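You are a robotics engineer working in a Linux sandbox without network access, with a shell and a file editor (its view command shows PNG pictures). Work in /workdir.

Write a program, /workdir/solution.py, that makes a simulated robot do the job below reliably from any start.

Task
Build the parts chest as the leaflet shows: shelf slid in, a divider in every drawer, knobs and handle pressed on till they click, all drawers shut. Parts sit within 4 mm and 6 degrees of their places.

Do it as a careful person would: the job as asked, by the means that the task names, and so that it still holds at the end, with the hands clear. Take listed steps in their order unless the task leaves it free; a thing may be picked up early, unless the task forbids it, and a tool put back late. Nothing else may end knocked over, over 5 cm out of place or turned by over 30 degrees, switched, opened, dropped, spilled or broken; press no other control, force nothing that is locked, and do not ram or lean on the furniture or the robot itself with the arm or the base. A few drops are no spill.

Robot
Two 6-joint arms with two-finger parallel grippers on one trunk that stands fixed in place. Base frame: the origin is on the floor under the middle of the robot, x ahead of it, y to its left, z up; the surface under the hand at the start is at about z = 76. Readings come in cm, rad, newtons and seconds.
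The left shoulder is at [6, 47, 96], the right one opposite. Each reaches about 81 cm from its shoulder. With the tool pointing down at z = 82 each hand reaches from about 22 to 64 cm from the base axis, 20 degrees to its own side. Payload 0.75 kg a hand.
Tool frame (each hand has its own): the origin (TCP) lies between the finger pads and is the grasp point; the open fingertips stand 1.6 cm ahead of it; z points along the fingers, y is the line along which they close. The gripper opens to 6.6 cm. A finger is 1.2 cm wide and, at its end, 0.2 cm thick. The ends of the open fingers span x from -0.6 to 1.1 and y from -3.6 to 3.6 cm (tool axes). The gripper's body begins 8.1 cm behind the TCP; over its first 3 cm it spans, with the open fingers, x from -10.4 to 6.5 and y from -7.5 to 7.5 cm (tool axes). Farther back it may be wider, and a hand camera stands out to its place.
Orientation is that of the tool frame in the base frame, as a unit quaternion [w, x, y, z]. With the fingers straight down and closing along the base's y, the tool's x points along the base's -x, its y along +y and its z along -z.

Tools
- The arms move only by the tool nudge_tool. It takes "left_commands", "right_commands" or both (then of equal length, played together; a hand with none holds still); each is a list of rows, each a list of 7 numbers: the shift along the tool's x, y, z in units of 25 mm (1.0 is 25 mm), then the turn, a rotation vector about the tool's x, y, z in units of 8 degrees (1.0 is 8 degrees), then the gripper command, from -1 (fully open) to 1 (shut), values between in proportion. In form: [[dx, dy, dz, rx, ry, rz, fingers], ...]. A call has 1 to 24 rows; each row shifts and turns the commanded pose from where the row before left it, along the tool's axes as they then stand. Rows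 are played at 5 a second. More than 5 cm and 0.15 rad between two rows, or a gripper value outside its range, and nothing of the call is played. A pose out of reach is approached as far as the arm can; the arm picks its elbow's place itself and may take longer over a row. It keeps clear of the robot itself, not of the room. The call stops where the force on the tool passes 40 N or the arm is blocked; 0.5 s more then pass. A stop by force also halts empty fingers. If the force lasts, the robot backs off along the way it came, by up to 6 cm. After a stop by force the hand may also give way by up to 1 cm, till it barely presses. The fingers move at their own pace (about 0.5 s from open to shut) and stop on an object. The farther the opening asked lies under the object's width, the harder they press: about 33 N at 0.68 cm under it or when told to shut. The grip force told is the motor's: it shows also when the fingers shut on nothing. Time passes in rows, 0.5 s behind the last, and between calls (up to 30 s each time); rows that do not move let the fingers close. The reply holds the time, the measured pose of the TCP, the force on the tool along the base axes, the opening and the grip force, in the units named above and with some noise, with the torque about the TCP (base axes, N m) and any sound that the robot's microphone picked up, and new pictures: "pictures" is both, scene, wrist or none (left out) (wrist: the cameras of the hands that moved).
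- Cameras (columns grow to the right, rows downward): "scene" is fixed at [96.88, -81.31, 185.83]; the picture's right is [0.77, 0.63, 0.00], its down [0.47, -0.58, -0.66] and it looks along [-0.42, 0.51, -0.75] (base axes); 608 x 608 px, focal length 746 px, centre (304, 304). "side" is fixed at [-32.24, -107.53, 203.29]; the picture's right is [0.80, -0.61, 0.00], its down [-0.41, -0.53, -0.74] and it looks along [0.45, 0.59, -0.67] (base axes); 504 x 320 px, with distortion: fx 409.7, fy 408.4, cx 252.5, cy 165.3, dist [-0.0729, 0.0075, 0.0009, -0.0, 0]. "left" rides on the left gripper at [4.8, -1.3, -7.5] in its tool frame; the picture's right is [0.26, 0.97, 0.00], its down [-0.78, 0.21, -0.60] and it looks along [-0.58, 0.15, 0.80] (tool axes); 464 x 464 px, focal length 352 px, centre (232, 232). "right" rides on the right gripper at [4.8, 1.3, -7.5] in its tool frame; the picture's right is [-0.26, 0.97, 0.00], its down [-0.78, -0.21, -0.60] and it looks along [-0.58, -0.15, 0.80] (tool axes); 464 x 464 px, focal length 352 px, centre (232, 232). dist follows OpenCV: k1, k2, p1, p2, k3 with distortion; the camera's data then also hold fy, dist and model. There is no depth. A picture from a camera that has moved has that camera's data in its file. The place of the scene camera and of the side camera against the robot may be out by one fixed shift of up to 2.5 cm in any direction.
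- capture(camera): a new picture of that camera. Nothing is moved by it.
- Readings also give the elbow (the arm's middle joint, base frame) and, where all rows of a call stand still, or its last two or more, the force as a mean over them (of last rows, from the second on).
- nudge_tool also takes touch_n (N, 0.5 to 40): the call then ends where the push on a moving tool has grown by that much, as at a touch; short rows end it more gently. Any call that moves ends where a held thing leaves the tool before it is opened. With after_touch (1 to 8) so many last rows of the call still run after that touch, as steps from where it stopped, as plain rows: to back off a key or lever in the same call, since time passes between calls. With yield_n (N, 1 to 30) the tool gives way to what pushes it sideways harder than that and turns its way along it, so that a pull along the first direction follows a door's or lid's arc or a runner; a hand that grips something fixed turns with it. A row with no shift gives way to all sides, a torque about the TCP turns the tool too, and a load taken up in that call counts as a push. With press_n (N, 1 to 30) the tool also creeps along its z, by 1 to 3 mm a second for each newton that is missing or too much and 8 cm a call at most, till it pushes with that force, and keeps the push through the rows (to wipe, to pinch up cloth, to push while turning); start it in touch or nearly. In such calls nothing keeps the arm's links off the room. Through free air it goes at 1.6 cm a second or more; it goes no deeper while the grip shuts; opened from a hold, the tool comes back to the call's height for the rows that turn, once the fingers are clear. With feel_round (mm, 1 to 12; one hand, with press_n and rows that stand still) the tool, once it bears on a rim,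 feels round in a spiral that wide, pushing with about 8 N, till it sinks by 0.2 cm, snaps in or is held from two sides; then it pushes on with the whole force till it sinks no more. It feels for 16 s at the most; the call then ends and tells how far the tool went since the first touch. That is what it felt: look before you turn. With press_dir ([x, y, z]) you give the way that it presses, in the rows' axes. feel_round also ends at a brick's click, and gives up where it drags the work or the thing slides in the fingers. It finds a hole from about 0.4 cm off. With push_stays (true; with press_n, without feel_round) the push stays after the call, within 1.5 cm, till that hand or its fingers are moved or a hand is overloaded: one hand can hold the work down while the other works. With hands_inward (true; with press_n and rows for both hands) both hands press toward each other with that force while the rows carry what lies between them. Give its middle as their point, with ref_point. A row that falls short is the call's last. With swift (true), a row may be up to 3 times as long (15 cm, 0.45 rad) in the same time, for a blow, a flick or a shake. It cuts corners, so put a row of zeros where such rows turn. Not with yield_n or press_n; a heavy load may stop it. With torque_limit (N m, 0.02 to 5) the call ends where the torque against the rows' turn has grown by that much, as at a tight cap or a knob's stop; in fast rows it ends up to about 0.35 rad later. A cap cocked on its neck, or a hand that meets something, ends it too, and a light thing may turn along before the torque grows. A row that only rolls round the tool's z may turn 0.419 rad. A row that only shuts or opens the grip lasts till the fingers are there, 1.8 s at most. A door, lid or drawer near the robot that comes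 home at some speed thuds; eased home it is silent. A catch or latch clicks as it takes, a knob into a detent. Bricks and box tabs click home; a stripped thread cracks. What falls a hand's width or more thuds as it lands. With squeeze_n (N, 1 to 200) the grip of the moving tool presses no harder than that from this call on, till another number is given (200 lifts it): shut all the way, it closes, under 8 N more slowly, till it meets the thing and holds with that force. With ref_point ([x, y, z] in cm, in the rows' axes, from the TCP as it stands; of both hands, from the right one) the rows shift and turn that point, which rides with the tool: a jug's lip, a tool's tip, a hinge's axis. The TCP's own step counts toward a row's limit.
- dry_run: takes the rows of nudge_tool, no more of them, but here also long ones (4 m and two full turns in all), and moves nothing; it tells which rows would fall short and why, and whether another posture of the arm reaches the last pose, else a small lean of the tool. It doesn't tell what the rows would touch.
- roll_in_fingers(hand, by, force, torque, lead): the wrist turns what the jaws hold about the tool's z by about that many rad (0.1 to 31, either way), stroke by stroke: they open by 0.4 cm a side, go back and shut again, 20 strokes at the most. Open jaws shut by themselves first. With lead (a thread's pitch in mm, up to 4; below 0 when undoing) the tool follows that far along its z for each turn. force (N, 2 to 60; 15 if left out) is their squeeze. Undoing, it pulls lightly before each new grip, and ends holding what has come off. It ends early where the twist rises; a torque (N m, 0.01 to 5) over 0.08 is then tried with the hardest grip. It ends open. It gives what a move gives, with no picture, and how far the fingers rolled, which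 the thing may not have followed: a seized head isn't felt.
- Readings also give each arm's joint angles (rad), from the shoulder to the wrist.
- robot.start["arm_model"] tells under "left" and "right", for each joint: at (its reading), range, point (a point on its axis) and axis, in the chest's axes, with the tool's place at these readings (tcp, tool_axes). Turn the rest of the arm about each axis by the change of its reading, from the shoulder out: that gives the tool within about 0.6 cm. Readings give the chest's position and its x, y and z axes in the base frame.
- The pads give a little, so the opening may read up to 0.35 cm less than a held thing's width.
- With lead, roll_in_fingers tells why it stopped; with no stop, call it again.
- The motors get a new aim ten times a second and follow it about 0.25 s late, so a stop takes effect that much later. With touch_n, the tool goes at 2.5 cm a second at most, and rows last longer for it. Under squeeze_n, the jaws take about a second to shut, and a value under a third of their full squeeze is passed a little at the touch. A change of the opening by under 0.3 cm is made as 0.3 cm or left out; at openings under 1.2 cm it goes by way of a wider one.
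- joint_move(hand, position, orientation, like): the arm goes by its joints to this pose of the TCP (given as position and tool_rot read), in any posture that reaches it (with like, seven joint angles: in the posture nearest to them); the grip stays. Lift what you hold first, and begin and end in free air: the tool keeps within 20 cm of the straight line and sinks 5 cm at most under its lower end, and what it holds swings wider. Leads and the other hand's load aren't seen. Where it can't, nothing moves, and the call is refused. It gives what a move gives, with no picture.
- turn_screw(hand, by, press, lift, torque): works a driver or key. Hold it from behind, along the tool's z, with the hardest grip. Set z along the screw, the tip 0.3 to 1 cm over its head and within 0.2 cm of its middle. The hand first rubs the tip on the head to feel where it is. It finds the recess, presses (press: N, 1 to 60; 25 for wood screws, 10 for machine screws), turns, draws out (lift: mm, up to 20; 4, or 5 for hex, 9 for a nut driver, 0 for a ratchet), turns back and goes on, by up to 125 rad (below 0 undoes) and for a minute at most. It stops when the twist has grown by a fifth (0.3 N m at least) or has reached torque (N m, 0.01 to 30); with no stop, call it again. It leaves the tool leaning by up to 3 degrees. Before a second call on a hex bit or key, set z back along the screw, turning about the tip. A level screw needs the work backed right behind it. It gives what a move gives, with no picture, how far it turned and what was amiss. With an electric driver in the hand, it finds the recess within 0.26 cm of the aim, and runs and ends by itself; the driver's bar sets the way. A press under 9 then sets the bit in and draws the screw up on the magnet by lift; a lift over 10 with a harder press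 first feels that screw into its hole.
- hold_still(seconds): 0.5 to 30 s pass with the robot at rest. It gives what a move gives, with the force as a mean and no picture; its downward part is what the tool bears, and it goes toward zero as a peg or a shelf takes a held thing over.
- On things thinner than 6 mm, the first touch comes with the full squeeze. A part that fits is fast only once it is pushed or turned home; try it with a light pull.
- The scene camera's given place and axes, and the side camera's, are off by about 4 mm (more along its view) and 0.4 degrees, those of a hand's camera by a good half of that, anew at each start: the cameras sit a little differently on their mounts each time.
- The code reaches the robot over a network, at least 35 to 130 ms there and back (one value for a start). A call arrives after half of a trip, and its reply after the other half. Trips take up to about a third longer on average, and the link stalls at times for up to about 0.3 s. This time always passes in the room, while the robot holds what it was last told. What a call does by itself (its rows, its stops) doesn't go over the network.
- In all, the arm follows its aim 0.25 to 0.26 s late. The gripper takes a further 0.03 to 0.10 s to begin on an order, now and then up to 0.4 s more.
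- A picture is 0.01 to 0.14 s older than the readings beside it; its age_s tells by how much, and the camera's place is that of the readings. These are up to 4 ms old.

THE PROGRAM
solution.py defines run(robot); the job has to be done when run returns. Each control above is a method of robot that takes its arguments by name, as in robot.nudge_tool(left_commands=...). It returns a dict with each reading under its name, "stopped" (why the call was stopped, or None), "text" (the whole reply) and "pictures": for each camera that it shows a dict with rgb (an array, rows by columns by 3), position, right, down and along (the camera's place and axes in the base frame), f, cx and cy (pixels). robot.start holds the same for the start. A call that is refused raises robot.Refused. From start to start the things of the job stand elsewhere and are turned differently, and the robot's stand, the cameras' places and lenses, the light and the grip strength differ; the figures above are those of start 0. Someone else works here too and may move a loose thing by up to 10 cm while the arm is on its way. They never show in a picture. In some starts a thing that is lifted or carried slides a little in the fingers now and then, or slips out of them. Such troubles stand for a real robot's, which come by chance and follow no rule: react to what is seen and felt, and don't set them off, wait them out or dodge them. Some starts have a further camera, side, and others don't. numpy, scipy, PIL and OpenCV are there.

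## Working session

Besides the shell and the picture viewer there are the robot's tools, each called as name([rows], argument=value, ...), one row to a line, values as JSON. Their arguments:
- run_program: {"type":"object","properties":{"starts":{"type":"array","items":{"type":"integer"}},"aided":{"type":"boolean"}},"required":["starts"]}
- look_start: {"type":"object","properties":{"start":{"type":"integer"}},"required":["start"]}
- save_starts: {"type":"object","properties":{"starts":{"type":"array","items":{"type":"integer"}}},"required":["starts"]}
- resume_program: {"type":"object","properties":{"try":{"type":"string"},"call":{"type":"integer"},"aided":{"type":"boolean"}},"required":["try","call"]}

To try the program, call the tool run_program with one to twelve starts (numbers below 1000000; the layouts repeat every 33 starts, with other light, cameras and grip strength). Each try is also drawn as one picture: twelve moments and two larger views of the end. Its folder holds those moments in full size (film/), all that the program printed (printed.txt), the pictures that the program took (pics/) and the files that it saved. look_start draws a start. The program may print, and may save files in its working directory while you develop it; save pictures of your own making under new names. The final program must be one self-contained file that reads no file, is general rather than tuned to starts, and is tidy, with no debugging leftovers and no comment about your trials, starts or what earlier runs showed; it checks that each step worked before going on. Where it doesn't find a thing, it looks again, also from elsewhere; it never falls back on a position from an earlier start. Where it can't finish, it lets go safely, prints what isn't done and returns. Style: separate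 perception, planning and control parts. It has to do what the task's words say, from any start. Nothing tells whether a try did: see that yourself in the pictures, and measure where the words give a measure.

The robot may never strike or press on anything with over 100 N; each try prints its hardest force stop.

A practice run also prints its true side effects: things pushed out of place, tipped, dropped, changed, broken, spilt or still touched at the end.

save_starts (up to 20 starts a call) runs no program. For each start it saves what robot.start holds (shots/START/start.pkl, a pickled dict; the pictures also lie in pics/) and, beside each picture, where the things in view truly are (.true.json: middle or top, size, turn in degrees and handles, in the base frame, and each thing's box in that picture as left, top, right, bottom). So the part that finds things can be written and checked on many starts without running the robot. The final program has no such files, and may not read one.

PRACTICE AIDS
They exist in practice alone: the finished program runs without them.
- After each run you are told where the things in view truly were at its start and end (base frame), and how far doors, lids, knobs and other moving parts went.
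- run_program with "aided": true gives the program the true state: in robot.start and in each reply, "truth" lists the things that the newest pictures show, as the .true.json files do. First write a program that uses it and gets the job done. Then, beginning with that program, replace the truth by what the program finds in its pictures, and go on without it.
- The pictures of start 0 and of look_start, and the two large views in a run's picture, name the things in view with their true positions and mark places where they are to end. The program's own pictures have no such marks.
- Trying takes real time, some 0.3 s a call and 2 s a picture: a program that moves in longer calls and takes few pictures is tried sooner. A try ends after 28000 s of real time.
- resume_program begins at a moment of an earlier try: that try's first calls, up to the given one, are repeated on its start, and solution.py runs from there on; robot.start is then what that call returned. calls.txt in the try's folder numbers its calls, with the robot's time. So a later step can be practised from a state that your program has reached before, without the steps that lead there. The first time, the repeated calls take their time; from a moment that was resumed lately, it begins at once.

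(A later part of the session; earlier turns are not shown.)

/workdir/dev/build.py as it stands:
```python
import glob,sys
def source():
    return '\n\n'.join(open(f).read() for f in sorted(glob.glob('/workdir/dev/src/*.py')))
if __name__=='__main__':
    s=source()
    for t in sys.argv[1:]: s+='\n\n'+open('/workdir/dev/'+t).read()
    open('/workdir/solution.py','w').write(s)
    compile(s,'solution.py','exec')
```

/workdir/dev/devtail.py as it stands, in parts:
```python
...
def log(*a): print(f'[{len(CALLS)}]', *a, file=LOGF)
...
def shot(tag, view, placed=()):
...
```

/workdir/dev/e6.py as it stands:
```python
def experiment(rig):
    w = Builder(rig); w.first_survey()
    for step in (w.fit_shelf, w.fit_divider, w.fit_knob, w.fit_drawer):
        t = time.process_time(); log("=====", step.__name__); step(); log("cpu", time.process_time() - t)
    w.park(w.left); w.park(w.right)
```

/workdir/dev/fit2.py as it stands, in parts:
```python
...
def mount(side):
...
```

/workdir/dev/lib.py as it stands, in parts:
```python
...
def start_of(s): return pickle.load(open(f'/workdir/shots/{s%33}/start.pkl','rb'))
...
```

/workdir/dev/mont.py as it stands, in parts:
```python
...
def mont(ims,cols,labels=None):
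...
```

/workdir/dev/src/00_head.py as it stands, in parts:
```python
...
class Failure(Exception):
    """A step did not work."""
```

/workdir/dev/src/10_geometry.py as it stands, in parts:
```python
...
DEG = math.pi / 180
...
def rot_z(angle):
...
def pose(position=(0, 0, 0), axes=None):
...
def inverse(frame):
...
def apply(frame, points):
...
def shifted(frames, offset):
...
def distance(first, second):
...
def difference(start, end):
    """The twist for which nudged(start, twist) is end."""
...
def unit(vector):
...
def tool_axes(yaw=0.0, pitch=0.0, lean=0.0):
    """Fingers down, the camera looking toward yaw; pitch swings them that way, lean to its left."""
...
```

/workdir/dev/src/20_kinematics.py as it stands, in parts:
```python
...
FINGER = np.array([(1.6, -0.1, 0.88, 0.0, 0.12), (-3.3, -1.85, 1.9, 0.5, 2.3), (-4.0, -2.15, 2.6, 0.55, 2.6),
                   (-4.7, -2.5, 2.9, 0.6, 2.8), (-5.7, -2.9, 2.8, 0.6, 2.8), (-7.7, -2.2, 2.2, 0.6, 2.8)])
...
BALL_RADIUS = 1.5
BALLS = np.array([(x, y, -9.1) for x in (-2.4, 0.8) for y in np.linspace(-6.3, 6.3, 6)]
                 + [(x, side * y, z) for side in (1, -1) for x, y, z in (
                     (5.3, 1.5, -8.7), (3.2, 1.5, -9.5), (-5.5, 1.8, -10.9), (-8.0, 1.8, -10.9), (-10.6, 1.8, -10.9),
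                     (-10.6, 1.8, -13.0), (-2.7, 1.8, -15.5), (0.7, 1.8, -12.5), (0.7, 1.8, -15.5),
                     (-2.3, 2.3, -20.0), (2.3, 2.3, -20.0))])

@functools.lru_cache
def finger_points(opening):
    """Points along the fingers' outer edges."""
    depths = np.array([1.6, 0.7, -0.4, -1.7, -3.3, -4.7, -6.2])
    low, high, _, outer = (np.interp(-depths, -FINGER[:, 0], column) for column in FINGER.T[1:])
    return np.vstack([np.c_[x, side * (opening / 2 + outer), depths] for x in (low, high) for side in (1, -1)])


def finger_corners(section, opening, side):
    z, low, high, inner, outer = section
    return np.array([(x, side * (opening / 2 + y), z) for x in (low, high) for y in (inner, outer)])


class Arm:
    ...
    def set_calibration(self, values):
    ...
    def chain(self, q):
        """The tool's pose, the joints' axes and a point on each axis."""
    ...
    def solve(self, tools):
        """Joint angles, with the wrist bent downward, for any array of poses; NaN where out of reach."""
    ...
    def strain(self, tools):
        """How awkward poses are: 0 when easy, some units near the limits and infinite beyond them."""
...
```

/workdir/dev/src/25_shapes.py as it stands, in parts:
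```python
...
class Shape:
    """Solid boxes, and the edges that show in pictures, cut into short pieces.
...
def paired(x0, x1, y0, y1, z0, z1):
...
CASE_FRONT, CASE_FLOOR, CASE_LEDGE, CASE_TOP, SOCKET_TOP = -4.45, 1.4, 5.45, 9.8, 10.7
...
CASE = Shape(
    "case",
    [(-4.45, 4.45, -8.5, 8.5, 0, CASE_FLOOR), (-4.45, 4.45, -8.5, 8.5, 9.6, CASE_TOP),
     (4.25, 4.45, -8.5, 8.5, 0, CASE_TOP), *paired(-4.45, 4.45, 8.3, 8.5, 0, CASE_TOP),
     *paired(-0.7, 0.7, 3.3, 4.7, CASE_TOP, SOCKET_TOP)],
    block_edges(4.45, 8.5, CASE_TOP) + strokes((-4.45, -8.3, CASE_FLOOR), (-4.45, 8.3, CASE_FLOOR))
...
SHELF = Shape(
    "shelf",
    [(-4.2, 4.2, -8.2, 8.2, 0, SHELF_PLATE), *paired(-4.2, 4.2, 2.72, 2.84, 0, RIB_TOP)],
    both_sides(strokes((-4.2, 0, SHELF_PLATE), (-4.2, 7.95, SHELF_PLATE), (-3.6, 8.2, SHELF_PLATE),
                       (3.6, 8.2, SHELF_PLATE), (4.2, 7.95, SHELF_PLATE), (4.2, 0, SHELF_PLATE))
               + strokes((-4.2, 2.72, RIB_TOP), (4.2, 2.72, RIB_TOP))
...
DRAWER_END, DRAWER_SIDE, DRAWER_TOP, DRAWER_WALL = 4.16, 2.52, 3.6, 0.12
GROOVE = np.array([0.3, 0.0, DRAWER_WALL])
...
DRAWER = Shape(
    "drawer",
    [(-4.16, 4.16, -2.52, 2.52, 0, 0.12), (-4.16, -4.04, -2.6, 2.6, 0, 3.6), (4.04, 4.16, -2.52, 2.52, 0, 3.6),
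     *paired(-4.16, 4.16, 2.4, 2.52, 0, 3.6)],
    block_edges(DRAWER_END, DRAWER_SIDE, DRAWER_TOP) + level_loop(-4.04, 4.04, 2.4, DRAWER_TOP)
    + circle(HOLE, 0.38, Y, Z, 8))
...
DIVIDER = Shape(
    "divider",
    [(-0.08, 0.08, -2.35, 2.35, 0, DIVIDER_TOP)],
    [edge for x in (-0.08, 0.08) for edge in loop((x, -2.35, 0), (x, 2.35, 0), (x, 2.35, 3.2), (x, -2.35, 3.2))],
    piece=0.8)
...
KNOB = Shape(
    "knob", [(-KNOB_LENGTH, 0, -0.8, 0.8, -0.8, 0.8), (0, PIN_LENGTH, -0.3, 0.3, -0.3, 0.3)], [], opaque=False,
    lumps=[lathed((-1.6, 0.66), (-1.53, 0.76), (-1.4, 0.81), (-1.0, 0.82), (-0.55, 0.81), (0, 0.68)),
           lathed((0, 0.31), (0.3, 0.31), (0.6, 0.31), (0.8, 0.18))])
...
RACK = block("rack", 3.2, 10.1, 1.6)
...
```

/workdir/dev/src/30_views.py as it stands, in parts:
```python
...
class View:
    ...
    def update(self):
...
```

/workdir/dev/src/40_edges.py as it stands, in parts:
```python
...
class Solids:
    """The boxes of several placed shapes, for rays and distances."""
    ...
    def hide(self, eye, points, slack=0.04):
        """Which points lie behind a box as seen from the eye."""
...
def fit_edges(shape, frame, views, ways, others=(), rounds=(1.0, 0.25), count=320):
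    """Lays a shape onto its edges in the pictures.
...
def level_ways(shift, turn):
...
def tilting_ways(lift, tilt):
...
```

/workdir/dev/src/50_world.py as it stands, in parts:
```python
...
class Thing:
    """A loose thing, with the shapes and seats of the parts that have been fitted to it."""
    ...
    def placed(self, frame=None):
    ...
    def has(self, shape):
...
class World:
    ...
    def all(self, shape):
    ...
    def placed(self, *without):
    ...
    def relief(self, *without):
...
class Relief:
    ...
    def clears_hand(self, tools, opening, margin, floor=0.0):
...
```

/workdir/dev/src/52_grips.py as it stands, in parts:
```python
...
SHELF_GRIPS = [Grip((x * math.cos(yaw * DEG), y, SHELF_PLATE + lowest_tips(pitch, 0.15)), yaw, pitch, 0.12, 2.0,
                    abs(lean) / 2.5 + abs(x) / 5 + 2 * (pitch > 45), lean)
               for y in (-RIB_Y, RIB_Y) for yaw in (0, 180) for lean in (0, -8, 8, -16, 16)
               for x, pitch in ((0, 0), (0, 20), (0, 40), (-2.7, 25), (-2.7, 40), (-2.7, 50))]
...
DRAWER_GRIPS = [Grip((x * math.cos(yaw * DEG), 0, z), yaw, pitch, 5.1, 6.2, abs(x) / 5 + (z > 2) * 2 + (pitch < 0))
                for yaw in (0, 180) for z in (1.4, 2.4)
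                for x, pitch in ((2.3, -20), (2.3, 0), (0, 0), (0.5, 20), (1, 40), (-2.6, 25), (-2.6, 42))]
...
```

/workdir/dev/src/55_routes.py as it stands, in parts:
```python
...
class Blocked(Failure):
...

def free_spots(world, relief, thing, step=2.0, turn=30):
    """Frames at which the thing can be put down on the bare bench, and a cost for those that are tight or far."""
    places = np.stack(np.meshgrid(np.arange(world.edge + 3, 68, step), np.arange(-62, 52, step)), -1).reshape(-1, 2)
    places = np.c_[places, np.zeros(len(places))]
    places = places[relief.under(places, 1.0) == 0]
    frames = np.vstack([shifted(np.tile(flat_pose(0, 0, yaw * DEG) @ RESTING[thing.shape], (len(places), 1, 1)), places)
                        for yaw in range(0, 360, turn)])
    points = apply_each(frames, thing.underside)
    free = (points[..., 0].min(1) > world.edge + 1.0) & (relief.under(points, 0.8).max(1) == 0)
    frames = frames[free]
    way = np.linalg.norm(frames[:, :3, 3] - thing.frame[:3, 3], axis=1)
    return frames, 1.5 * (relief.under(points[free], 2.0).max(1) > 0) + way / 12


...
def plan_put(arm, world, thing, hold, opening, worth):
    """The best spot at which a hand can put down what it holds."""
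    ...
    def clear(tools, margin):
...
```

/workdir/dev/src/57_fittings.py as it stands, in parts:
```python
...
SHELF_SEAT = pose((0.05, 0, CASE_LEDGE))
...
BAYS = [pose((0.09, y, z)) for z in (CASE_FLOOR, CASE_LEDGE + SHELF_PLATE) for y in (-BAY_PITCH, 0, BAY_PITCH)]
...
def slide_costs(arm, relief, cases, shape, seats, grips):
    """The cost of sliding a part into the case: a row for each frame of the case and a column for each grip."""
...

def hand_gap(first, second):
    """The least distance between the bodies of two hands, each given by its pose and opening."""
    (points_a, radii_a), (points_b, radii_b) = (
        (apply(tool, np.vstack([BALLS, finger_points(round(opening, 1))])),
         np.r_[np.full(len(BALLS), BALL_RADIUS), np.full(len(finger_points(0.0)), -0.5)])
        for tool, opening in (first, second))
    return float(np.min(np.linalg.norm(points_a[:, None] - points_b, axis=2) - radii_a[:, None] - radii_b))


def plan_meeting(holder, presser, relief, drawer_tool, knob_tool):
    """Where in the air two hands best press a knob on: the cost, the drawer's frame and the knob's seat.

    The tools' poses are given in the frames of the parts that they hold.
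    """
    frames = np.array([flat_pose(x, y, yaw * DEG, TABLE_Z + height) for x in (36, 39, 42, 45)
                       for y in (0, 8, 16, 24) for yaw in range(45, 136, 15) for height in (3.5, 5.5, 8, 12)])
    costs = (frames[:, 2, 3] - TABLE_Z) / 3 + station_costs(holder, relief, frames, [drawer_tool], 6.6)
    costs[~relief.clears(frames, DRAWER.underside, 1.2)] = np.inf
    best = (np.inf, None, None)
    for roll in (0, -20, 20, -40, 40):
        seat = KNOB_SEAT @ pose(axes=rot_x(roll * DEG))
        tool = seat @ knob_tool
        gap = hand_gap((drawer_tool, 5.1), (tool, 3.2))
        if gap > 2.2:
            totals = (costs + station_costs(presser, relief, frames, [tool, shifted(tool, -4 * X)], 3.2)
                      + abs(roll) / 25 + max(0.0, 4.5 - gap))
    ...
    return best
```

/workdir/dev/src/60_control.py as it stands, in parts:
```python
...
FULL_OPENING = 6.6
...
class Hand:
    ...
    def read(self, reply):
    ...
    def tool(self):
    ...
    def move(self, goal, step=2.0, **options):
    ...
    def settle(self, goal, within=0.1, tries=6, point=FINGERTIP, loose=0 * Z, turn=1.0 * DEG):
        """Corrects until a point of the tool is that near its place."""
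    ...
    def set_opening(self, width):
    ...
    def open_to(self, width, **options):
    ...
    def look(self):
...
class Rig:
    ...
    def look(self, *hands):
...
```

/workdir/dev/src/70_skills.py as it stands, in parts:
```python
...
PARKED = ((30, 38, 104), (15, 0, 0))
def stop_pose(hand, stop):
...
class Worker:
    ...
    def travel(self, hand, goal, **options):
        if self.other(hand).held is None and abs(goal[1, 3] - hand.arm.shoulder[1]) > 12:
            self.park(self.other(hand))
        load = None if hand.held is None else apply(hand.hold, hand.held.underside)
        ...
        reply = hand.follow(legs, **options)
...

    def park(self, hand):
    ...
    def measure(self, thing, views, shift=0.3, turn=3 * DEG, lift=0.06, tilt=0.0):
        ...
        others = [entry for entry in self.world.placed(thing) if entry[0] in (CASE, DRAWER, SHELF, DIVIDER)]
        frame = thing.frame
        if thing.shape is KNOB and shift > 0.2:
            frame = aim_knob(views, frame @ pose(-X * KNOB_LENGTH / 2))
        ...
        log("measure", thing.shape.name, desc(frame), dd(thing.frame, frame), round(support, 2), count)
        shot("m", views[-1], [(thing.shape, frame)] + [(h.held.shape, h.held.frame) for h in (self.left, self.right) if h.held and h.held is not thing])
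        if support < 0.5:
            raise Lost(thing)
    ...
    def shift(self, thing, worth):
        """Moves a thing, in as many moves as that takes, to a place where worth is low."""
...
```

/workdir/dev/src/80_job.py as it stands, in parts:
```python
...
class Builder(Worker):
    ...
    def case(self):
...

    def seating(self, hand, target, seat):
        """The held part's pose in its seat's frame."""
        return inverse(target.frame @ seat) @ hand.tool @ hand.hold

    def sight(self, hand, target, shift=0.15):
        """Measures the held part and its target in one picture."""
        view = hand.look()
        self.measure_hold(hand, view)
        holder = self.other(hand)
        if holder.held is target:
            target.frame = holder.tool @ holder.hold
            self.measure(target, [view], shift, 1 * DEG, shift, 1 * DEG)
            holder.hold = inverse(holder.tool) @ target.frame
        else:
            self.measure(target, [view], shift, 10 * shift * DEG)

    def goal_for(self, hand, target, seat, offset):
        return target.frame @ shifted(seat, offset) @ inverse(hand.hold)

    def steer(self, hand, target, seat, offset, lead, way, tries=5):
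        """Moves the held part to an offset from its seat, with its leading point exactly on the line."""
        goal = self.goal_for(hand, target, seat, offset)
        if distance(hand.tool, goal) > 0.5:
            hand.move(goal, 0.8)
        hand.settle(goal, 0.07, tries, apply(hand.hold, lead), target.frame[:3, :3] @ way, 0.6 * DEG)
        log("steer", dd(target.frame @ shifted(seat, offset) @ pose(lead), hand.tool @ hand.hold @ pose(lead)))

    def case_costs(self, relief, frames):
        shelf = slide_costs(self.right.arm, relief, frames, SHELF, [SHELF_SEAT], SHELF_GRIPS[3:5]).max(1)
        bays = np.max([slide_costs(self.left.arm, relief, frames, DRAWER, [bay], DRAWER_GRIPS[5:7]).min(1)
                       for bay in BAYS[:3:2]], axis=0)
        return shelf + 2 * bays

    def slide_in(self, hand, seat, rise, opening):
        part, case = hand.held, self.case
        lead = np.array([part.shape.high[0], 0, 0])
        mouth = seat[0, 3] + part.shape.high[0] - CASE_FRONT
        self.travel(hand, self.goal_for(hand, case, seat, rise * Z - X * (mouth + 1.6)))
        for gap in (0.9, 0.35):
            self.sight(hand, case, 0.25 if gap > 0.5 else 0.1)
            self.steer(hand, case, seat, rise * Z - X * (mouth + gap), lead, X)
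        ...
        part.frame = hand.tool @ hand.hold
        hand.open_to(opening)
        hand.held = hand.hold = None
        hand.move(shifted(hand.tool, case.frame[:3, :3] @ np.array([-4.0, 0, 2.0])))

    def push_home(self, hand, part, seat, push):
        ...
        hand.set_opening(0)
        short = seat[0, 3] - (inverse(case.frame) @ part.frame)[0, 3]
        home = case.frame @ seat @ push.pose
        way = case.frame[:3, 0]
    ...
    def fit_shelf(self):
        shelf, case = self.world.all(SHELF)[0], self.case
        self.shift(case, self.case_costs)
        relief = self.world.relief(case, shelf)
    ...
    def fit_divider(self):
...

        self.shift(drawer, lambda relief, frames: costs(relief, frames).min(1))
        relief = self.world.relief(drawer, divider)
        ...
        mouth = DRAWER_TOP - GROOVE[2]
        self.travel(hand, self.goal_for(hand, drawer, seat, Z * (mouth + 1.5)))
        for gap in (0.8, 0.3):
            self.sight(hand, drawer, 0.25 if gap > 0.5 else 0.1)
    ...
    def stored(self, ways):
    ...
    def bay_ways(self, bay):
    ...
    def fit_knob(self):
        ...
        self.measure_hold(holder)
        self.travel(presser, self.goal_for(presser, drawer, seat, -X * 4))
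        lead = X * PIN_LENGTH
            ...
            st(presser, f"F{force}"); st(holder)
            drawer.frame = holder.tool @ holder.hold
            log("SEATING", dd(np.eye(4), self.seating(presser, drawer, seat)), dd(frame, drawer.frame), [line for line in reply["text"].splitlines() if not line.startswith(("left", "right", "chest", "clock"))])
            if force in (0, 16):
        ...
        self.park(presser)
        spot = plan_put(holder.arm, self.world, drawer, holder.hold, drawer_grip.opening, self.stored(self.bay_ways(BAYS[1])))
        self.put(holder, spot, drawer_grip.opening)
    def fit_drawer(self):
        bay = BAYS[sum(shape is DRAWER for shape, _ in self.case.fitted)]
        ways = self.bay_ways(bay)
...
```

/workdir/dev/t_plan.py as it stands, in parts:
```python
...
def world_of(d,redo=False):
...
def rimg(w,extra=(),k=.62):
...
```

```bash
cd /workdir/dev; python3 - <<'E'
p='src/80_job.py'; s=open(p).read()
a=s.index('    def case_costs'); b=s.index('    def slide_in')
s=s[:a]+'''    def bay_costs(self, relief, frames):
        return 1.5 * np.max([slide_costs(self.left.arm, relief, frames, DRAWER, [bay], DRAWER_GRIPS[5:6])[:, 0]
                             for bay in BAYS[:3:2]], axis=0)

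    def shelf_costs(self, relief, frames):
        costs = 1.5 * slide_costs(self.right.arm, relief, frames, SHELF, [SHELF_SEAT], SHELF_GRIPS[3:5]).max(1)
        good = np.flatnonzero(costs < np.inf)
        costs[good] += np.minimum(self.bay_costs(relief, frames[good]), 4)
        return costs

'''+s[b:]
s=s.replace("self.shift(case, self.case_costs)","self.shift(case, self.shelf_costs)")
s=s.replace('''        bay = BAYS[sum(''','''        if not self.case.has(DRAWER):
            self.shift(self.case, self.bay_costs)
        bay = BAYS[sum(''')
s=s.replace('''        spot = plan_put(holder.arm, self.world, drawer, holder.hold, drawer_grip.opening, self.stored(self.bay_ways(BAYS[1])))''','''        ways = [(holder.arm, grip, 0.0) for grip in DRAWER_GRIPS[5:7]]
        spot = plan_put(holder.arm, self.world, drawer, holder.hold, drawer_grip.opening, self.stored(ways))''')
open(p,'w').write(s)
p='src/55_routes.py'; s=open(p).read()
s=s.replace("def free_spots(world, relief, thing, step=2.0, turn=30):","def free_spots(world, relief, thing, step=2.0):")
s=s.replace("for yaw in range(0, 360, turn)])","for yaw in range(0, 360, 15 if thing.shape is CASE else 30)])")
open(p,'w').write(s)
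E
cat > sim.py <<'E'
"""ideal kinematic run of the job's planning on cached worlds: sim.py RUN... """
from t_plan import *
import traceback
LOG=[]
def dd(A,B):
    d=difference(np.eye(4),inverse(A)@B); return np.r_[d[:3],d[3:]/DEG].round(2)
import lib
G=lib.__dict__
G.update(log=lambda *a:LOG.append(' '.join(map(str,a))),shot=lambda *a:None,keep=lambda *a:None,st=lambda *a:None,dd=dd,desc=desc)
class FakeRobot:
    def __init__(s,n): s.start=start_of(n)
class FakeRig(Rig):
    calls=0; width=0
    def play(s,rows,pictures='none',**o):
        s.calls+=1
        for h in rows:
            h.motors=h.aim-h.push-getattr(h,'lead',0); h.opening=max((1-h.grip)/2*6.6,getattr(h,'width',0) if h.grip>.9 else 0)
        return dict(stopped=None,pictures={},text='')
    def views(s,r): return [None]
exec(open('/workdir/dev/fake.py').read())
def run(d,verbose=False):
    LOG.clear(); n=int(d.split('start')[-1]); w,arms=world_of(d)
    rig=FakeRig(FakeRobot(n))
    for k,h in rig.hands.items(): h.arm.set_calibration(arms[k].calibration)
    b=Fake(rig); b.world=w; b.add_dividers(); t=time.process_time()
    try: b.dry(); res='ok'
    except Exception as e: res=f'{type(e).__name__} {e} @'+'>'.join(f.name for f in traceback.extract_tb(e.__traceback__)[2:]); LOG.append(traceback.format_exc())
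    takes=[l.split()[1] for l in LOG if l.startswith('TAKE')]
    print(n,{k:takes.count(k) for k in dict.fromkeys(takes)},f'{time.process_time()-t:.0f}s',rig.calls,res,flush=True)
    open(f'/workdir/v/sim{n}.txt','w').write('\n'.join(LOG))
    return w
def dirs(ns):
    have={int(d.split('start')[-1])%33:d for d in sorted(glob.glob('/workdir/runs/0*_start*'),reverse=True) if os.path.exists(d+'/world.pkl')}
    return [have[n] for n in ns if n in have]
if __name__=='__main__':
    ns=list(eval('np.r_['+sys.argv[1]+']')); ws=[run(d) for d in dirs(ns)]
    cv2.imwrite(f'../v/{sys.argv[2] if len(sys.argv)>2 else "a"}.png',mont([rimg(w) for w in ws],4,ns))
E
cat > fake.py <<'E'
G['fit_edges_real']=G['fit_edges']
class Fake(Builder):
    def measure(s,*a,**k): pass
    def measure_hold(s,hand,view=None): hand.held.frame=hand.tool@hand.hold
    def close_on(s,hand,thing,grip):
        hand.width=grip.width; super().close_on(hand,thing,grip)
    def push_home(s,*a):
        G['fit_edges']=lambda sh,f,*a,**k:(f,1,10)
        try: super().push_home(*a)
        finally: G['fit_edges']=G['fit_edges_real']
    def add_dividers(s):
        for rack in s.world.all(RACK):
            s.world.things += [Thing(DIVIDER, rack.frame @ pose((0, y, 0.8), rot_z(math.pi / 2))) for y in 3.2 * np.arange(-2.5, 3)]
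    def dry(s):
        for h in (s.left,s.right): h.move(stop_pose(h,PARKED))
        for step,n in ((s.fit_shelf,1),(s.fit_divider,6),(s.fit_knob,6),(s.fit_drawer,6)):
            for _ in range(n): G['log']('=====',step.__name__); step()
E
time python3 sim.py 0:6 b & python3 sim.py 6:12; wait
```

```text
0 {'case': 1, 'shelf': 1, 'drawer': 3, 'divider': 1} 2s 91 Blocked no way to bring the drawer where it is needed @fit_divider>shift>plan_move
1 {'shelf': 1} 1s 28 Blocked no way to bring the drawer where it is needed @fit_divider>shift>plan_move
6 {'case': 1, 'shelf': 1, 'drawer': 10, 'divider': 5} 3s 249 Blocked no way to bring the drawer where it is needed @fit_divider>shift>plan_move
2 {'shelf': 1, 'drawer': 10, 'divider': 5} 3s 239 Blocked no way to bring the drawer where it is needed @fit_divider>shift>plan_move
7 {'shelf': 1, 'drawer': 17, 'divider': 6, 'knob': 8} 7s 506 Blocked no way to bring the knob where it is needed @fit_knob>bring>shift>plan_move
3 {'case': 2, 'shelf': 1, 'drawer': 14, 'divider': 6, 'knob': 2} 6s 380 TypeError 'NoneType' object is not subscriptable @fit_knob>desc
8 {'case': 1, 'shelf': 1, 'drawer': 12, 'divider': 6} 5s 291 TypeError 'NoneType' object is not subscriptable @fit_knob>desc
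9 {'shelf': 1, 'divider': 5, 'drawer': 9} 3s 227 Blocked no way to bring the drawer where it is needed @fit_divider>shift>plan_move
4 {'case': 1, 'shelf': 1, 'drawer': 14, 'divider': 6, 'knob': 2} 6s 370 TypeError 'NoneType' object is not subscriptable @fit_knob>desc
10 {'case': 1, 'shelf': 1, 'drawer': 13, 'divider': 6, 'knob': 1} 5s 330 TypeError 'NoneType' object is not subscriptable @fit_knob>desc
5 {'shelf': 1, 'drawer': 13, 'divider': 6, 'knob': 1} 5s 320 TypeError 'NoneType' object is not subscriptable @fit_knob>desc
11 {'shelf': 1, 'drawer': 18, 'divider': 6, 'knob': 8} 8s 514 Blocked no way to bring the knob where it is needed @fit_knob>bring>shift>plan_move
real	0m23.426s
user	0m23.152s
sys	0m0.120s
```

```bash
cd /workdir/dev; python3 build.py devtail.py e6.py
```

```text
(no output)
```

run_program(starts=[11])

```text
start 11: the program ran to its end; ended at 105 s after 33 calls; force stops 0; side effects: chest shelf is still touched; picture: runs/013_start11/film.png
truly, at the start (base frame, cm): chest case middle [59.9, -9.0, 81.3], turned -87.0 degrees; ribbed shelf middle [66.8, -37.7, 78.3], turned -71.0 degrees; small steel drawer middle [47.4, 35.4, 77.8], turned -87.0 degrees; drawer divider middle [52.6, -29.1, 78.4], turned -87.0 degrees; small steel drawer middle [43.8, 23.4, 77.8], turned -73.0 degrees; drawer divider middle [52.8, -32.3, 78.4], turned -87.0 degrees; small steel drawer middle [45.9, 11.5, 77.8], turned -62.0 degrees; drawer divider middle [53.0, -35.5, 78.4], turned -87.0 degrees; small steel drawer middle [69.3, 30.3, 77.8], turned -118.0 degrees; drawer divider middle [53.2, -38.7, 78.4], turned -87.0 degrees; small steel drawer middle [57.7, 26.5, 77.8], turned -91.0 degrees; drawer divider middle [53.3,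 -41.9, 78.4], turned -87.0 degrees; small steel drawer middle [58.2, 11.9, 77.8], turned -60.0 degrees; drawer divider middle [53.5, -45.1, 78.4], turned -87.0 degrees; red knob middle [47.6, -2.7, 76.8], turned 94.0 degrees; red knob middle [40.9, 3.9, 76.8], turned -134.0 degrees
truly, at the end (base frame, cm): chest case middle [59.9, -9.0, 81.3], turned -87.0 degrees; ribbed shelf middle [49.9, -9.0, 83.6], turned -87.0 degrees; small steel drawer middle [47.4, 35.4, 77.8], turned -87.0 degrees; drawer divider middle [52.6, -29.1, 78.4], turned -87.0 degrees; small steel drawer middle [43.8, 23.4, 77.8], turned -73.0 degrees; drawer divider middle [52.8, -32.3, 78.4], turned -87.0 degrees; small steel drawer middle [45.9, 11.5, 77.8], turned -62.0 degrees; drawer divider middle [53.0, -35.5, 78.4], turned -87.0 degrees; small steel drawer middle [69.3, 30.3, 77.8], turned -118.0 degrees; drawer divider middle [53.2, -38.7, 78.4], turned -87.0 degrees; small steel drawer middle [57.7, 26.5, 77.8], turned -91.0 degrees; drawer divider middle [53.3, -41.9, 78.4], turned -87.0 degrees; small steel drawer middle [58.2, 11.9, 77.8], turned -60.0 degrees; drawer divider middle [53.5, -45.1, 78.4], turned -87.0 degrees; red knob middle [47.6, -2.7, 76.8], turned 94.0 degrees; red knob middle [40.9, 3.9, 76.8], turned -134.0 degrees
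<run_path>.Lost: the case is not where it was
```

```bash
cd /workdir/dev; cat ../runs/013_start11/log.txt | grep -v "^  " | grep -v "at grip\|closed" | sed 's/  */ /g' | cut -c1-150
```

```text
[20] calibration (0.0641916676921239, 3447)
[22] ===== fit_shelf
[22] TAKE shelf right [-2.7 -2.78 0.48] 0 25 0
[23] measure shelf [ 67.08 -37.51 77.68 19.21 0.3 ] [-0.11 0.02 0.1 0.29 1.03 0.01] 0.79 35
[31] hold shelf [-0.03 -0. -0.01 -0.08 -0.89 0.01] 0.93 14 0.09
[33] hold shelf [ 0.05 0.01 -0. 0.13 0.85 0.07] 0.93 14 0.09
[33] measure case [60.14 -8.78 75.91 3.16 0. ] [0. 0. 0. 0. 0. 0.] 0.0 0
[33] Traceback (most recent call last):
<run_path>.Lost: the case is not where it was
```

```bash
cd /workdir/dev; python3 fv.py 013_start11 3 464 1:4
```

```text
(no output)
```

View /workdir/v/a.png

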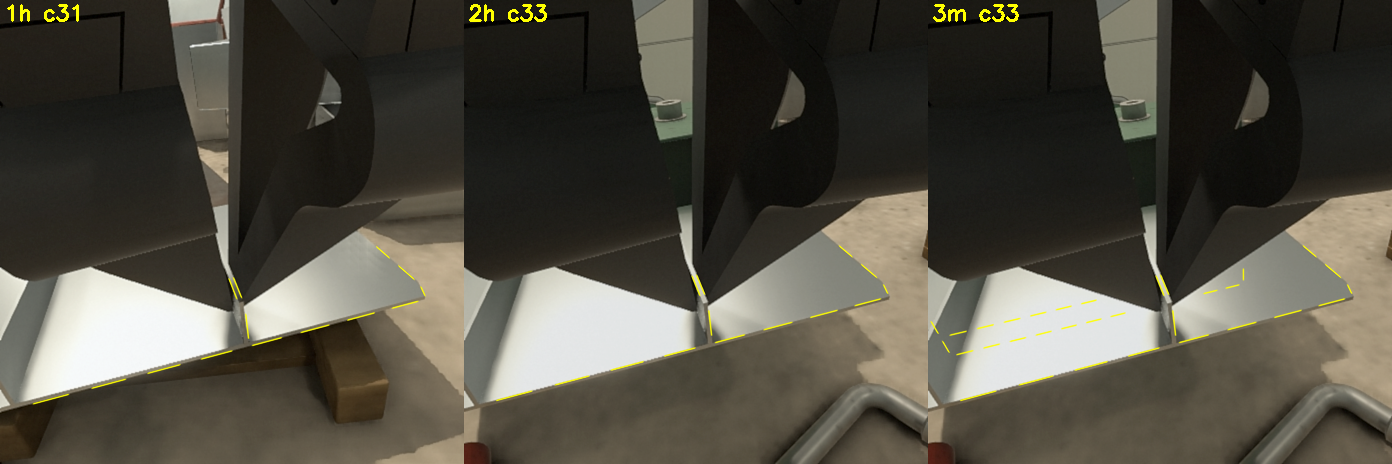

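```bash
cd /workdir/dev; python3 - <<'E'
p='src/25_shapes.py'; s=open(p).read()
s+='''

@functools.lru_cache
def hand_shape(opening):
    """A hand as it hides things from the other hand's camera."""
    depths = np.array([1.6, 0.6, -0.6, -2.0, -3.6, -7.7])
    low, high, inner, outer = (np.interp(-depths, -FINGER[:, 0], column) for column in FINGER.T[1:])
    fingers = [box for k in range(1, len(depths)) for box in paired(
        low[k] - 0.1, high[k] + 0.1, opening / 2 + inner[k - 1], opening / 2 + outer[k] + 0.1, depths[k], depths[k - 1])]
    return Shape("hand", fingers + [(-3.9, 2.3, -7.7, 7.7, -10.4, -7.6), (2, 6.7, -3, 3, -10, -7.2),
                                    (-12, -3, -3.2, 3.2, -14.3, -9.5), (-4.1, 3, -3.2, 3.2, -23, -10)], [])
'''
open(p,'w').write(s)
p='src/57_fittings.py'; s=open(p).read()
a=s.index('def hand_gap'); b=s.index('def plan_meeting')
s=s[:a]+'''def body_balls(arm, tool, opening):
    """Centres and radii of balls that cover a hand and its forearm."""
    fingers = finger_points(round(opening, 1))
    centres = [apply(tool, BALLS), apply(tool, fingers)]
    radii = [np.full(len(BALLS), BALL_RADIUS), np.zeros(len(fingers))]
    if arm is not None:
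        elbow, wrist = arm.chain(arm.solve(tool))[2][2:4]
        centres.append(np.linspace(wrist, elbow, 8))
        radii.append(np.full(8, 4.5))
    return np.vstack(centres), np.concatenate(radii)


def gap_between(first, second):
    (centres_a, radii_a), (centres_b, radii_b) = first, second
    return float(np.min(np.linalg.norm(centres_a[:, None] - centres_b, axis=2) - radii_a[:, None] - radii_b))


def plan_watch(arm, relief, blockers, bodies, sights, bearings):
    """A pose from which an open hand's camera sees most of some points, best along one of the bearings.

    blockers are the solids that may hide them, bodies the balls of the other arm that it has to keep off.
    """
    middle = sights.mean(0)
    options = list(itertools.product(np.arange(-180, 180, 15) * DEG, (-10, 5, 20, 35), (0, -25, 25), (17, 21, 26, 32)))
    tools = np.array([pose(axes=tool_axes(yaw, pitch * DEG, lean * DEG)) for yaw, pitch, lean, _ in options])
    reach = np.array([option[3] for option in options])
    rays = (tools @ arm.mount)[:, :3, :3] @ unit([0, -0.12, 1])
    eyes = middle - rays * reach[:, None]
    tools[:, :3, 3] = eyes - tools[:, :3, :3] @ arm.mount[:3, 3]
    costs = arm.strain(tools) + reach / 4 + 6 * (1 - np.max(rays @ np.transpose(bearings), axis=1))
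    costs[~relief.clears_hand(tools, 6.6, 1.6, 1.6)] = np.inf
    best = (np.inf, None)
    for index in np.argsort(costs):
        if costs[index] >= best[0]:
            break
        gap = min(gap_between(body_balls(arm, tools[index], 6.6), body) for body in bodies)
        if gap > 4:
            best = min(best, (costs[index] + 12 * blockers.hide(eyes[index], sights).mean(), index))
    if best[1] is None:
        raise Failure(f"the {arm.side} hand finds no place to watch from")
    return tools[best[1]]


'''+s[b:]
s=s.replace("gap = hand_gap((drawer_tool, 5.1), (tool, 3.2))","gap = gap_between(body_balls(None, drawer_tool, 5.1), body_balls(None, tool, 3.2))")
open(p,'w').write(s)

p='src/80_job.py'; s=open(p).read()
a=s.index('    def seating'); b=s.index('    def bay_costs')
s=s[:a]+'''    def seating(self, hand, target, seat):
        """The held part's pose in its seat's frame."""
        return inverse(self.anchor @ seat) @ hand.tool @ hand.hold

    def post_watcher(self, hand, target, seat, offsets, sights, bearings):
        watcher = self.other(hand)
        tools = [self.goal_for(hand, target, seat, offset) for offset in offsets]
        blockers = Solids(self.world.placed(hand.held) + hand.held.placed(tools[0] @ hand.hold)
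                          + [(hand_shape(round(hand.opening, 1)), tools[0])])
        bodies = [body_balls(hand.arm, tool, hand.opening) for tool in [hand.tool] + tools]
        goal = plan_watch(watcher.arm, self.world.relief(hand.held), blockers, bodies, apply(target.frame, sights),
                          np.array([target.frame[:3, :3] @ unit(bearing) for bearing in bearings]))
        log("WATCH", dd(target.frame, goal @ watcher.arm.mount)[:3], min(gap_between(body_balls(watcher.arm, goal, 6.6), b) for b in bodies))
        watcher.set_opening(FULL_OPENING)
        self.travel(watcher, goal)

    def sight(self, hand, target, shift=0.15):
        """Measures the held part and its target in one picture."""
        other, part = self.other(hand), hand.held
        views = {view.arm: view for view in self.rig.look(hand, other)}
        self.measure_hold(hand, views[hand.arm])
        if other.held is target:
            target.frame = other.tool @ other.hold
            self.measure(target, [views[hand.arm]], shift, 1 * DEG, shift, 1 * DEG)
            other.hold = inverse(other.tool) @ target.frame
            self.anchor = target.frame
            shot("o", views[other.arm], [(part.shape, part.frame), (target.shape, target.frame)])
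            return
        view = views[other.arm]
        self.measure(target, [view], shift, 10 * shift * DEG)
        others = self.world.placed(part) + [(hand_shape(round(hand.opening, 1)), hand.tool)]
        seen, support, count = fit_edges(part.shape, part.frame, [view], level_ways(0.12, 0.6 * DEG) + tilting_ways(0.12, 0.6 * DEG), others)
        log("watched", dd(part.frame, seen), round(support, 2), count)
        shot("w", view, [(part.shape, seen), (target.shape, target.frame)])
        self.anchor = part.frame @ inverse(seen) @ target.frame
        shot("o", views[hand.arm], [(part.shape, part.frame), (target.shape, self.anchor)])

    def goal_for(self, hand, target, seat, offset):
        return self.anchor @ shifted(seat, offset) @ inverse(hand.hold)

    def steer(self, hand, target, seat, offset, lead, way, tries=5):
        """Moves the held part to an offset from its seat, with its leading point exactly on the line."""
        goal = self.goal_for(hand, target, seat, offset)
        if distance(hand.tool, goal) > 0.5:
            hand.move(goal, 0.8)
        hand.settle(goal, 0.07, tries, apply(hand.hold, lead), target.frame[:3, :3] @ way, 0.6 * DEG)
        log("steer", dd(self.anchor @ shifted(seat, offset) @ pose(lead), hand.tool @ hand.hold @ pose(lead)))

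'''+s[b:]
s=s.replace('''        self.travel(hand, self.goal_for(hand, case, seat, rise * Z - X * (mouth + 1.6)))
''','''        self.anchor = case.frame
        self.travel(hand, self.goal_for(hand, case, seat, rise * Z - X * (mouth + 1.6)))
        side = self.other(hand).arm.sign
        sights = [(CASE_FRONT - back, seat[1, 3] + side * part.shape.high[1], seat[2, 3] + z) for back in (0.1, 1.5) for z in (0.7, 2, 3.5)]
        self.post_watcher(hand, case, seat, [-X * mouth, -X * 2], sights, [(1, -0.5 * side, -0.5)])
''')
s=s.replace('''        hand.open_to(opening)
        hand.held = hand.hold = None
        hand.move(shifted(hand.tool, case''','''        hand.open_to(opening)
        hand.held = hand.hold = None
        hand.move(shifted(hand.tool, case''')
s=s.replace("home = case.frame @ seat @ push.pose","home = self.anchor @ seat @ push.pose")
s=s.replace("short = seat[0, 3] - (inverse(case.frame) @ part.frame)[0, 3]","short = seat[0, 3] - (inverse(self.anchor) @ part.frame)[0, 3]")
s=s.replace('''        self.travel(hand, self.goal_for(hand, drawer, seat, Z * (mouth + 1.5)))
''','''        self.anchor = drawer.frame
        self.travel(hand, self.goal_for(hand, drawer, seat, Z * (mouth + 1.5)))
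        sights = [(GROOVE[0] + x, y, DRAWER_TOP + 0.2) for x in (-0.5, 0.5) for y in (-2.4, 0, 2.4)]
        self.post_watcher(hand, drawer, seat, [Z * mouth, 0 * Z], sights, [(1, 0, -0.7), (-1, 0, -0.7)])
''')
s=s.replace('''        self.travel(presser, self.goal_for(presser, drawer, seat, -X * 4))''','''        self.anchor = drawer.frame
        self.travel(presser, self.goal_for(presser, drawer, seat, -X * 4))''')
s=s.replace('''            drawer.frame = holder.tool @ holder.hold
''','''            self.anchor = drawer.frame = holder.tool @ holder.hold
''')
open(p,'w').write(s)
p='src/70_skills.py'; s=open(p).read()
s=s.replace('''        frame = thing.frame
        if thing.shape is KNOB and''','''        others += [(hand_shape(round(hand.opening, 1)), hand.tool) for hand in (self.left, self.right)
                   if hand.arm is not views[0].arm]
        frame = thing.frame
        if thing.shape is KNOB and''')
s=s.replace('''        if self.other(hand).held is None and abs(goal[1, 3] - hand.arm.shoulder[1]) > 12:
            self.park(self.other(hand))''','''        if self.other(hand).held is None and abs(goal[1, 3] - hand.arm.shoulder[1]) > 12:
            self.park(self.other(hand))''')
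s=s.replace("if support < 0.5:","if support < 0.2:")
s=s.replace('''        shot("m", views[-1], [(thing.shape, frame)] + [(h.held.shape, h.held.frame) for h in (self.left, self.right) if h.held and h.held is not thing])''','''        shot("m", views[-1], [(thing.shape, frame)])''')
open(p,'w').write(s)
E
cat >> fake.py <<'E'
    def sight(s,hand,target,shift=0):
        hand.held.frame=hand.tool@hand.hold; o=s.other(hand)
        if o.held is target: target.frame=o.tool@o.hold
        s.anchor=target.frame
E
python3 sim.py 7,11; grep "WATCH\|MEET" ../v/sim11.txt | head -12; python3 build.py devtail.py e6.py
```

```text
7 {'shelf': 1, 'drawer': 17, 'divider': 6, 'knob': 8} 9s 454 Blocked no way to bring the knob where it is needed @fit_knob>bring>shift>plan_move
11 {'shelf': 1, 'drawer': 1, 'divider': 1} 1s 42 Failure the left hand finds no place to watch from @fit_divider>post_watcher>plan_watch
WATCH [-14.57  20.19  15.17] 6.049486036147532
```

```bash
cd /workdir/dev; grep "PUT\|TAKE" ../v/sim11.txt;  grep "WATCH\|PUT" ../v/sim7.txt | head -8
```

```text
TAKE shelf right [-2.7  -2.78  0.48] 0 25 0
TAKE drawer right [-2.6  0.   1.4] 0 42 0.0
PUT drawer [ 46.25 -52.    76.    90.     0.  ]
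TAKE divider right [0.  0.  2.1] -90 0 0.0
WATCH [-16.74  18.39  14.81] 4.175005483762004
PUT drawer [ 47.2  -2.   76.  -60.    0. ]
WATCH [-21.7    1.02  17.61] 4.4928271562060615
PUT drawer [ 43.2  18.   76.  -90.    0. ]
PUT drawer [ 47.2  -2.   76.  -60.    0. ]
WATCH [-21.7    1.02  17.61] 4.49282715620606
PUT drawer [ 51.2  18.   76.  -90.    0. ]
PUT drawer [ 47.2  -2.   76.  -60.    0. ]
```

```bash
cd /workdir/dev; sed -i 's/self.shift(drawer, lambda relief, frames: costs(relief, frames).min(1))/self.shift(drawer, lambda relief, frames: np.where(frames[:, 1, 3] > -13, costs(relief, frames).min(1), np.inf))/' src/80_job.py; python3 sim.py 11; python3 build.py devtail.py e6.py; cat > lg.sh <<'E'
#!/bin/bash
# lg.sh RUN [grep -v pattern]
cat /workdir/runs/$1*/log.txt | grep -v "^  " | grep -v "at grip\|closed${2:+\|$2}" | sed 's/  */ /g;s/\[ /[/g;s/ \]/]/g;s/-0\. /0 /g;s/0\. /0 /g;s/ None$//' | cut -c1-${W:-150}
E
chmod +x lg.sh
```

```text
11 {'shelf': 1, 'drawer': 17, 'divider': 6, 'knob': 8} 8s 454 Blocked no way to bring the knob where it is needed @fit_knob>bring>shift>plan_move
```

run_program(starts=[11])

```text
start 11: the program ran to its end; ended at 390 s after 230 calls; force stops 0; side effects: none; picture: runs/014_start11/film.png
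truly, at the start (base frame, cm): chest case middle [59.9, -9.0, 81.3], turned -87.0 degrees; ribbed shelf middle [66.8, -37.7, 78.3], turned -71.0 degrees; small steel drawer middle [47.4, 35.4, 77.8], turned -87.0 degrees; drawer divider middle [52.6, -29.1, 78.4], turned -87.0 degrees; small steel drawer middle [43.8, 23.4, 77.8], turned -73.0 degrees; drawer divider middle [52.8, -32.3, 78.4], turned -87.0 degrees; small steel drawer middle [45.9, 11.5, 77.8], turned -62.0 degrees; drawer divider middle [53.0, -35.5, 78.4], turned -87.0 degrees; small steel drawer middle [69.3, 30.3, 77.8], turned -118.0 degrees; drawer divider middle [53.2, -38.7, 78.4], turned -87.0 degrees; small steel drawer middle [57.7, 26.5, 77.8], turned -91.0 degrees; drawer divider middle [53.3, -41.9, 78.4], turned -87.0 degrees; small steel drawer middle [58.2, 11.9, 77.8], turned -60.0 degrees; drawer divider middle [53.5, -45.1, 78.4], turned -87.0 degrees; red knob middle [47.6, -2.7, 76.8], turned 94.0 degrees; red knob middle [40.9, 3.9, 76.8], turned -134.0 degrees
truly, at the end (base frame, cm): chest case middle [59.1, -9.7, 81.3], turned -119.0 degrees; ribbed shelf middle [59.2, -9.6, 82.2], turned -119.0 degrees; small steel drawer middle [47.4, 35.4, 77.8], turned -87.0 degrees; drawer divider middle [52.6, -29.1, 78.4], turned -87.0 degrees; small steel drawer middle [48.2, -9.9, 77.8], turned -138.0 degrees; drawer divider middle [52.8, -32.3, 78.4], turned -87.0 degrees; small steel drawer middle [56.3, 39.3, 77.8], turned -151.0 degrees; drawer divider middle [53.0, -35.5, 78.4], turned -87.0 degrees; small steel drawer middle [69.3, 30.3, 77.8], turned -118.0 degrees; drawer divider middle [53.2, -38.7, 78.4], turned -87.0 degrees; small steel drawer middle [57.7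, 26.5, 77.8], turned -91.0 degrees; drawer divider middle [53.3, -41.9, 78.4], turned -87.0 degrees; small steel drawer middle [58.2, 11.9, 77.8], turned -60.0 degrees; drawer divider middle [55.3, 41.1, 76.3], turned -61.0 degrees; red knob middle [47.9, -2.0, 76.9], turned 107.0 degrees; red knob middle [40.9, 3.9, 76.8], turned -133.0 degrees
```

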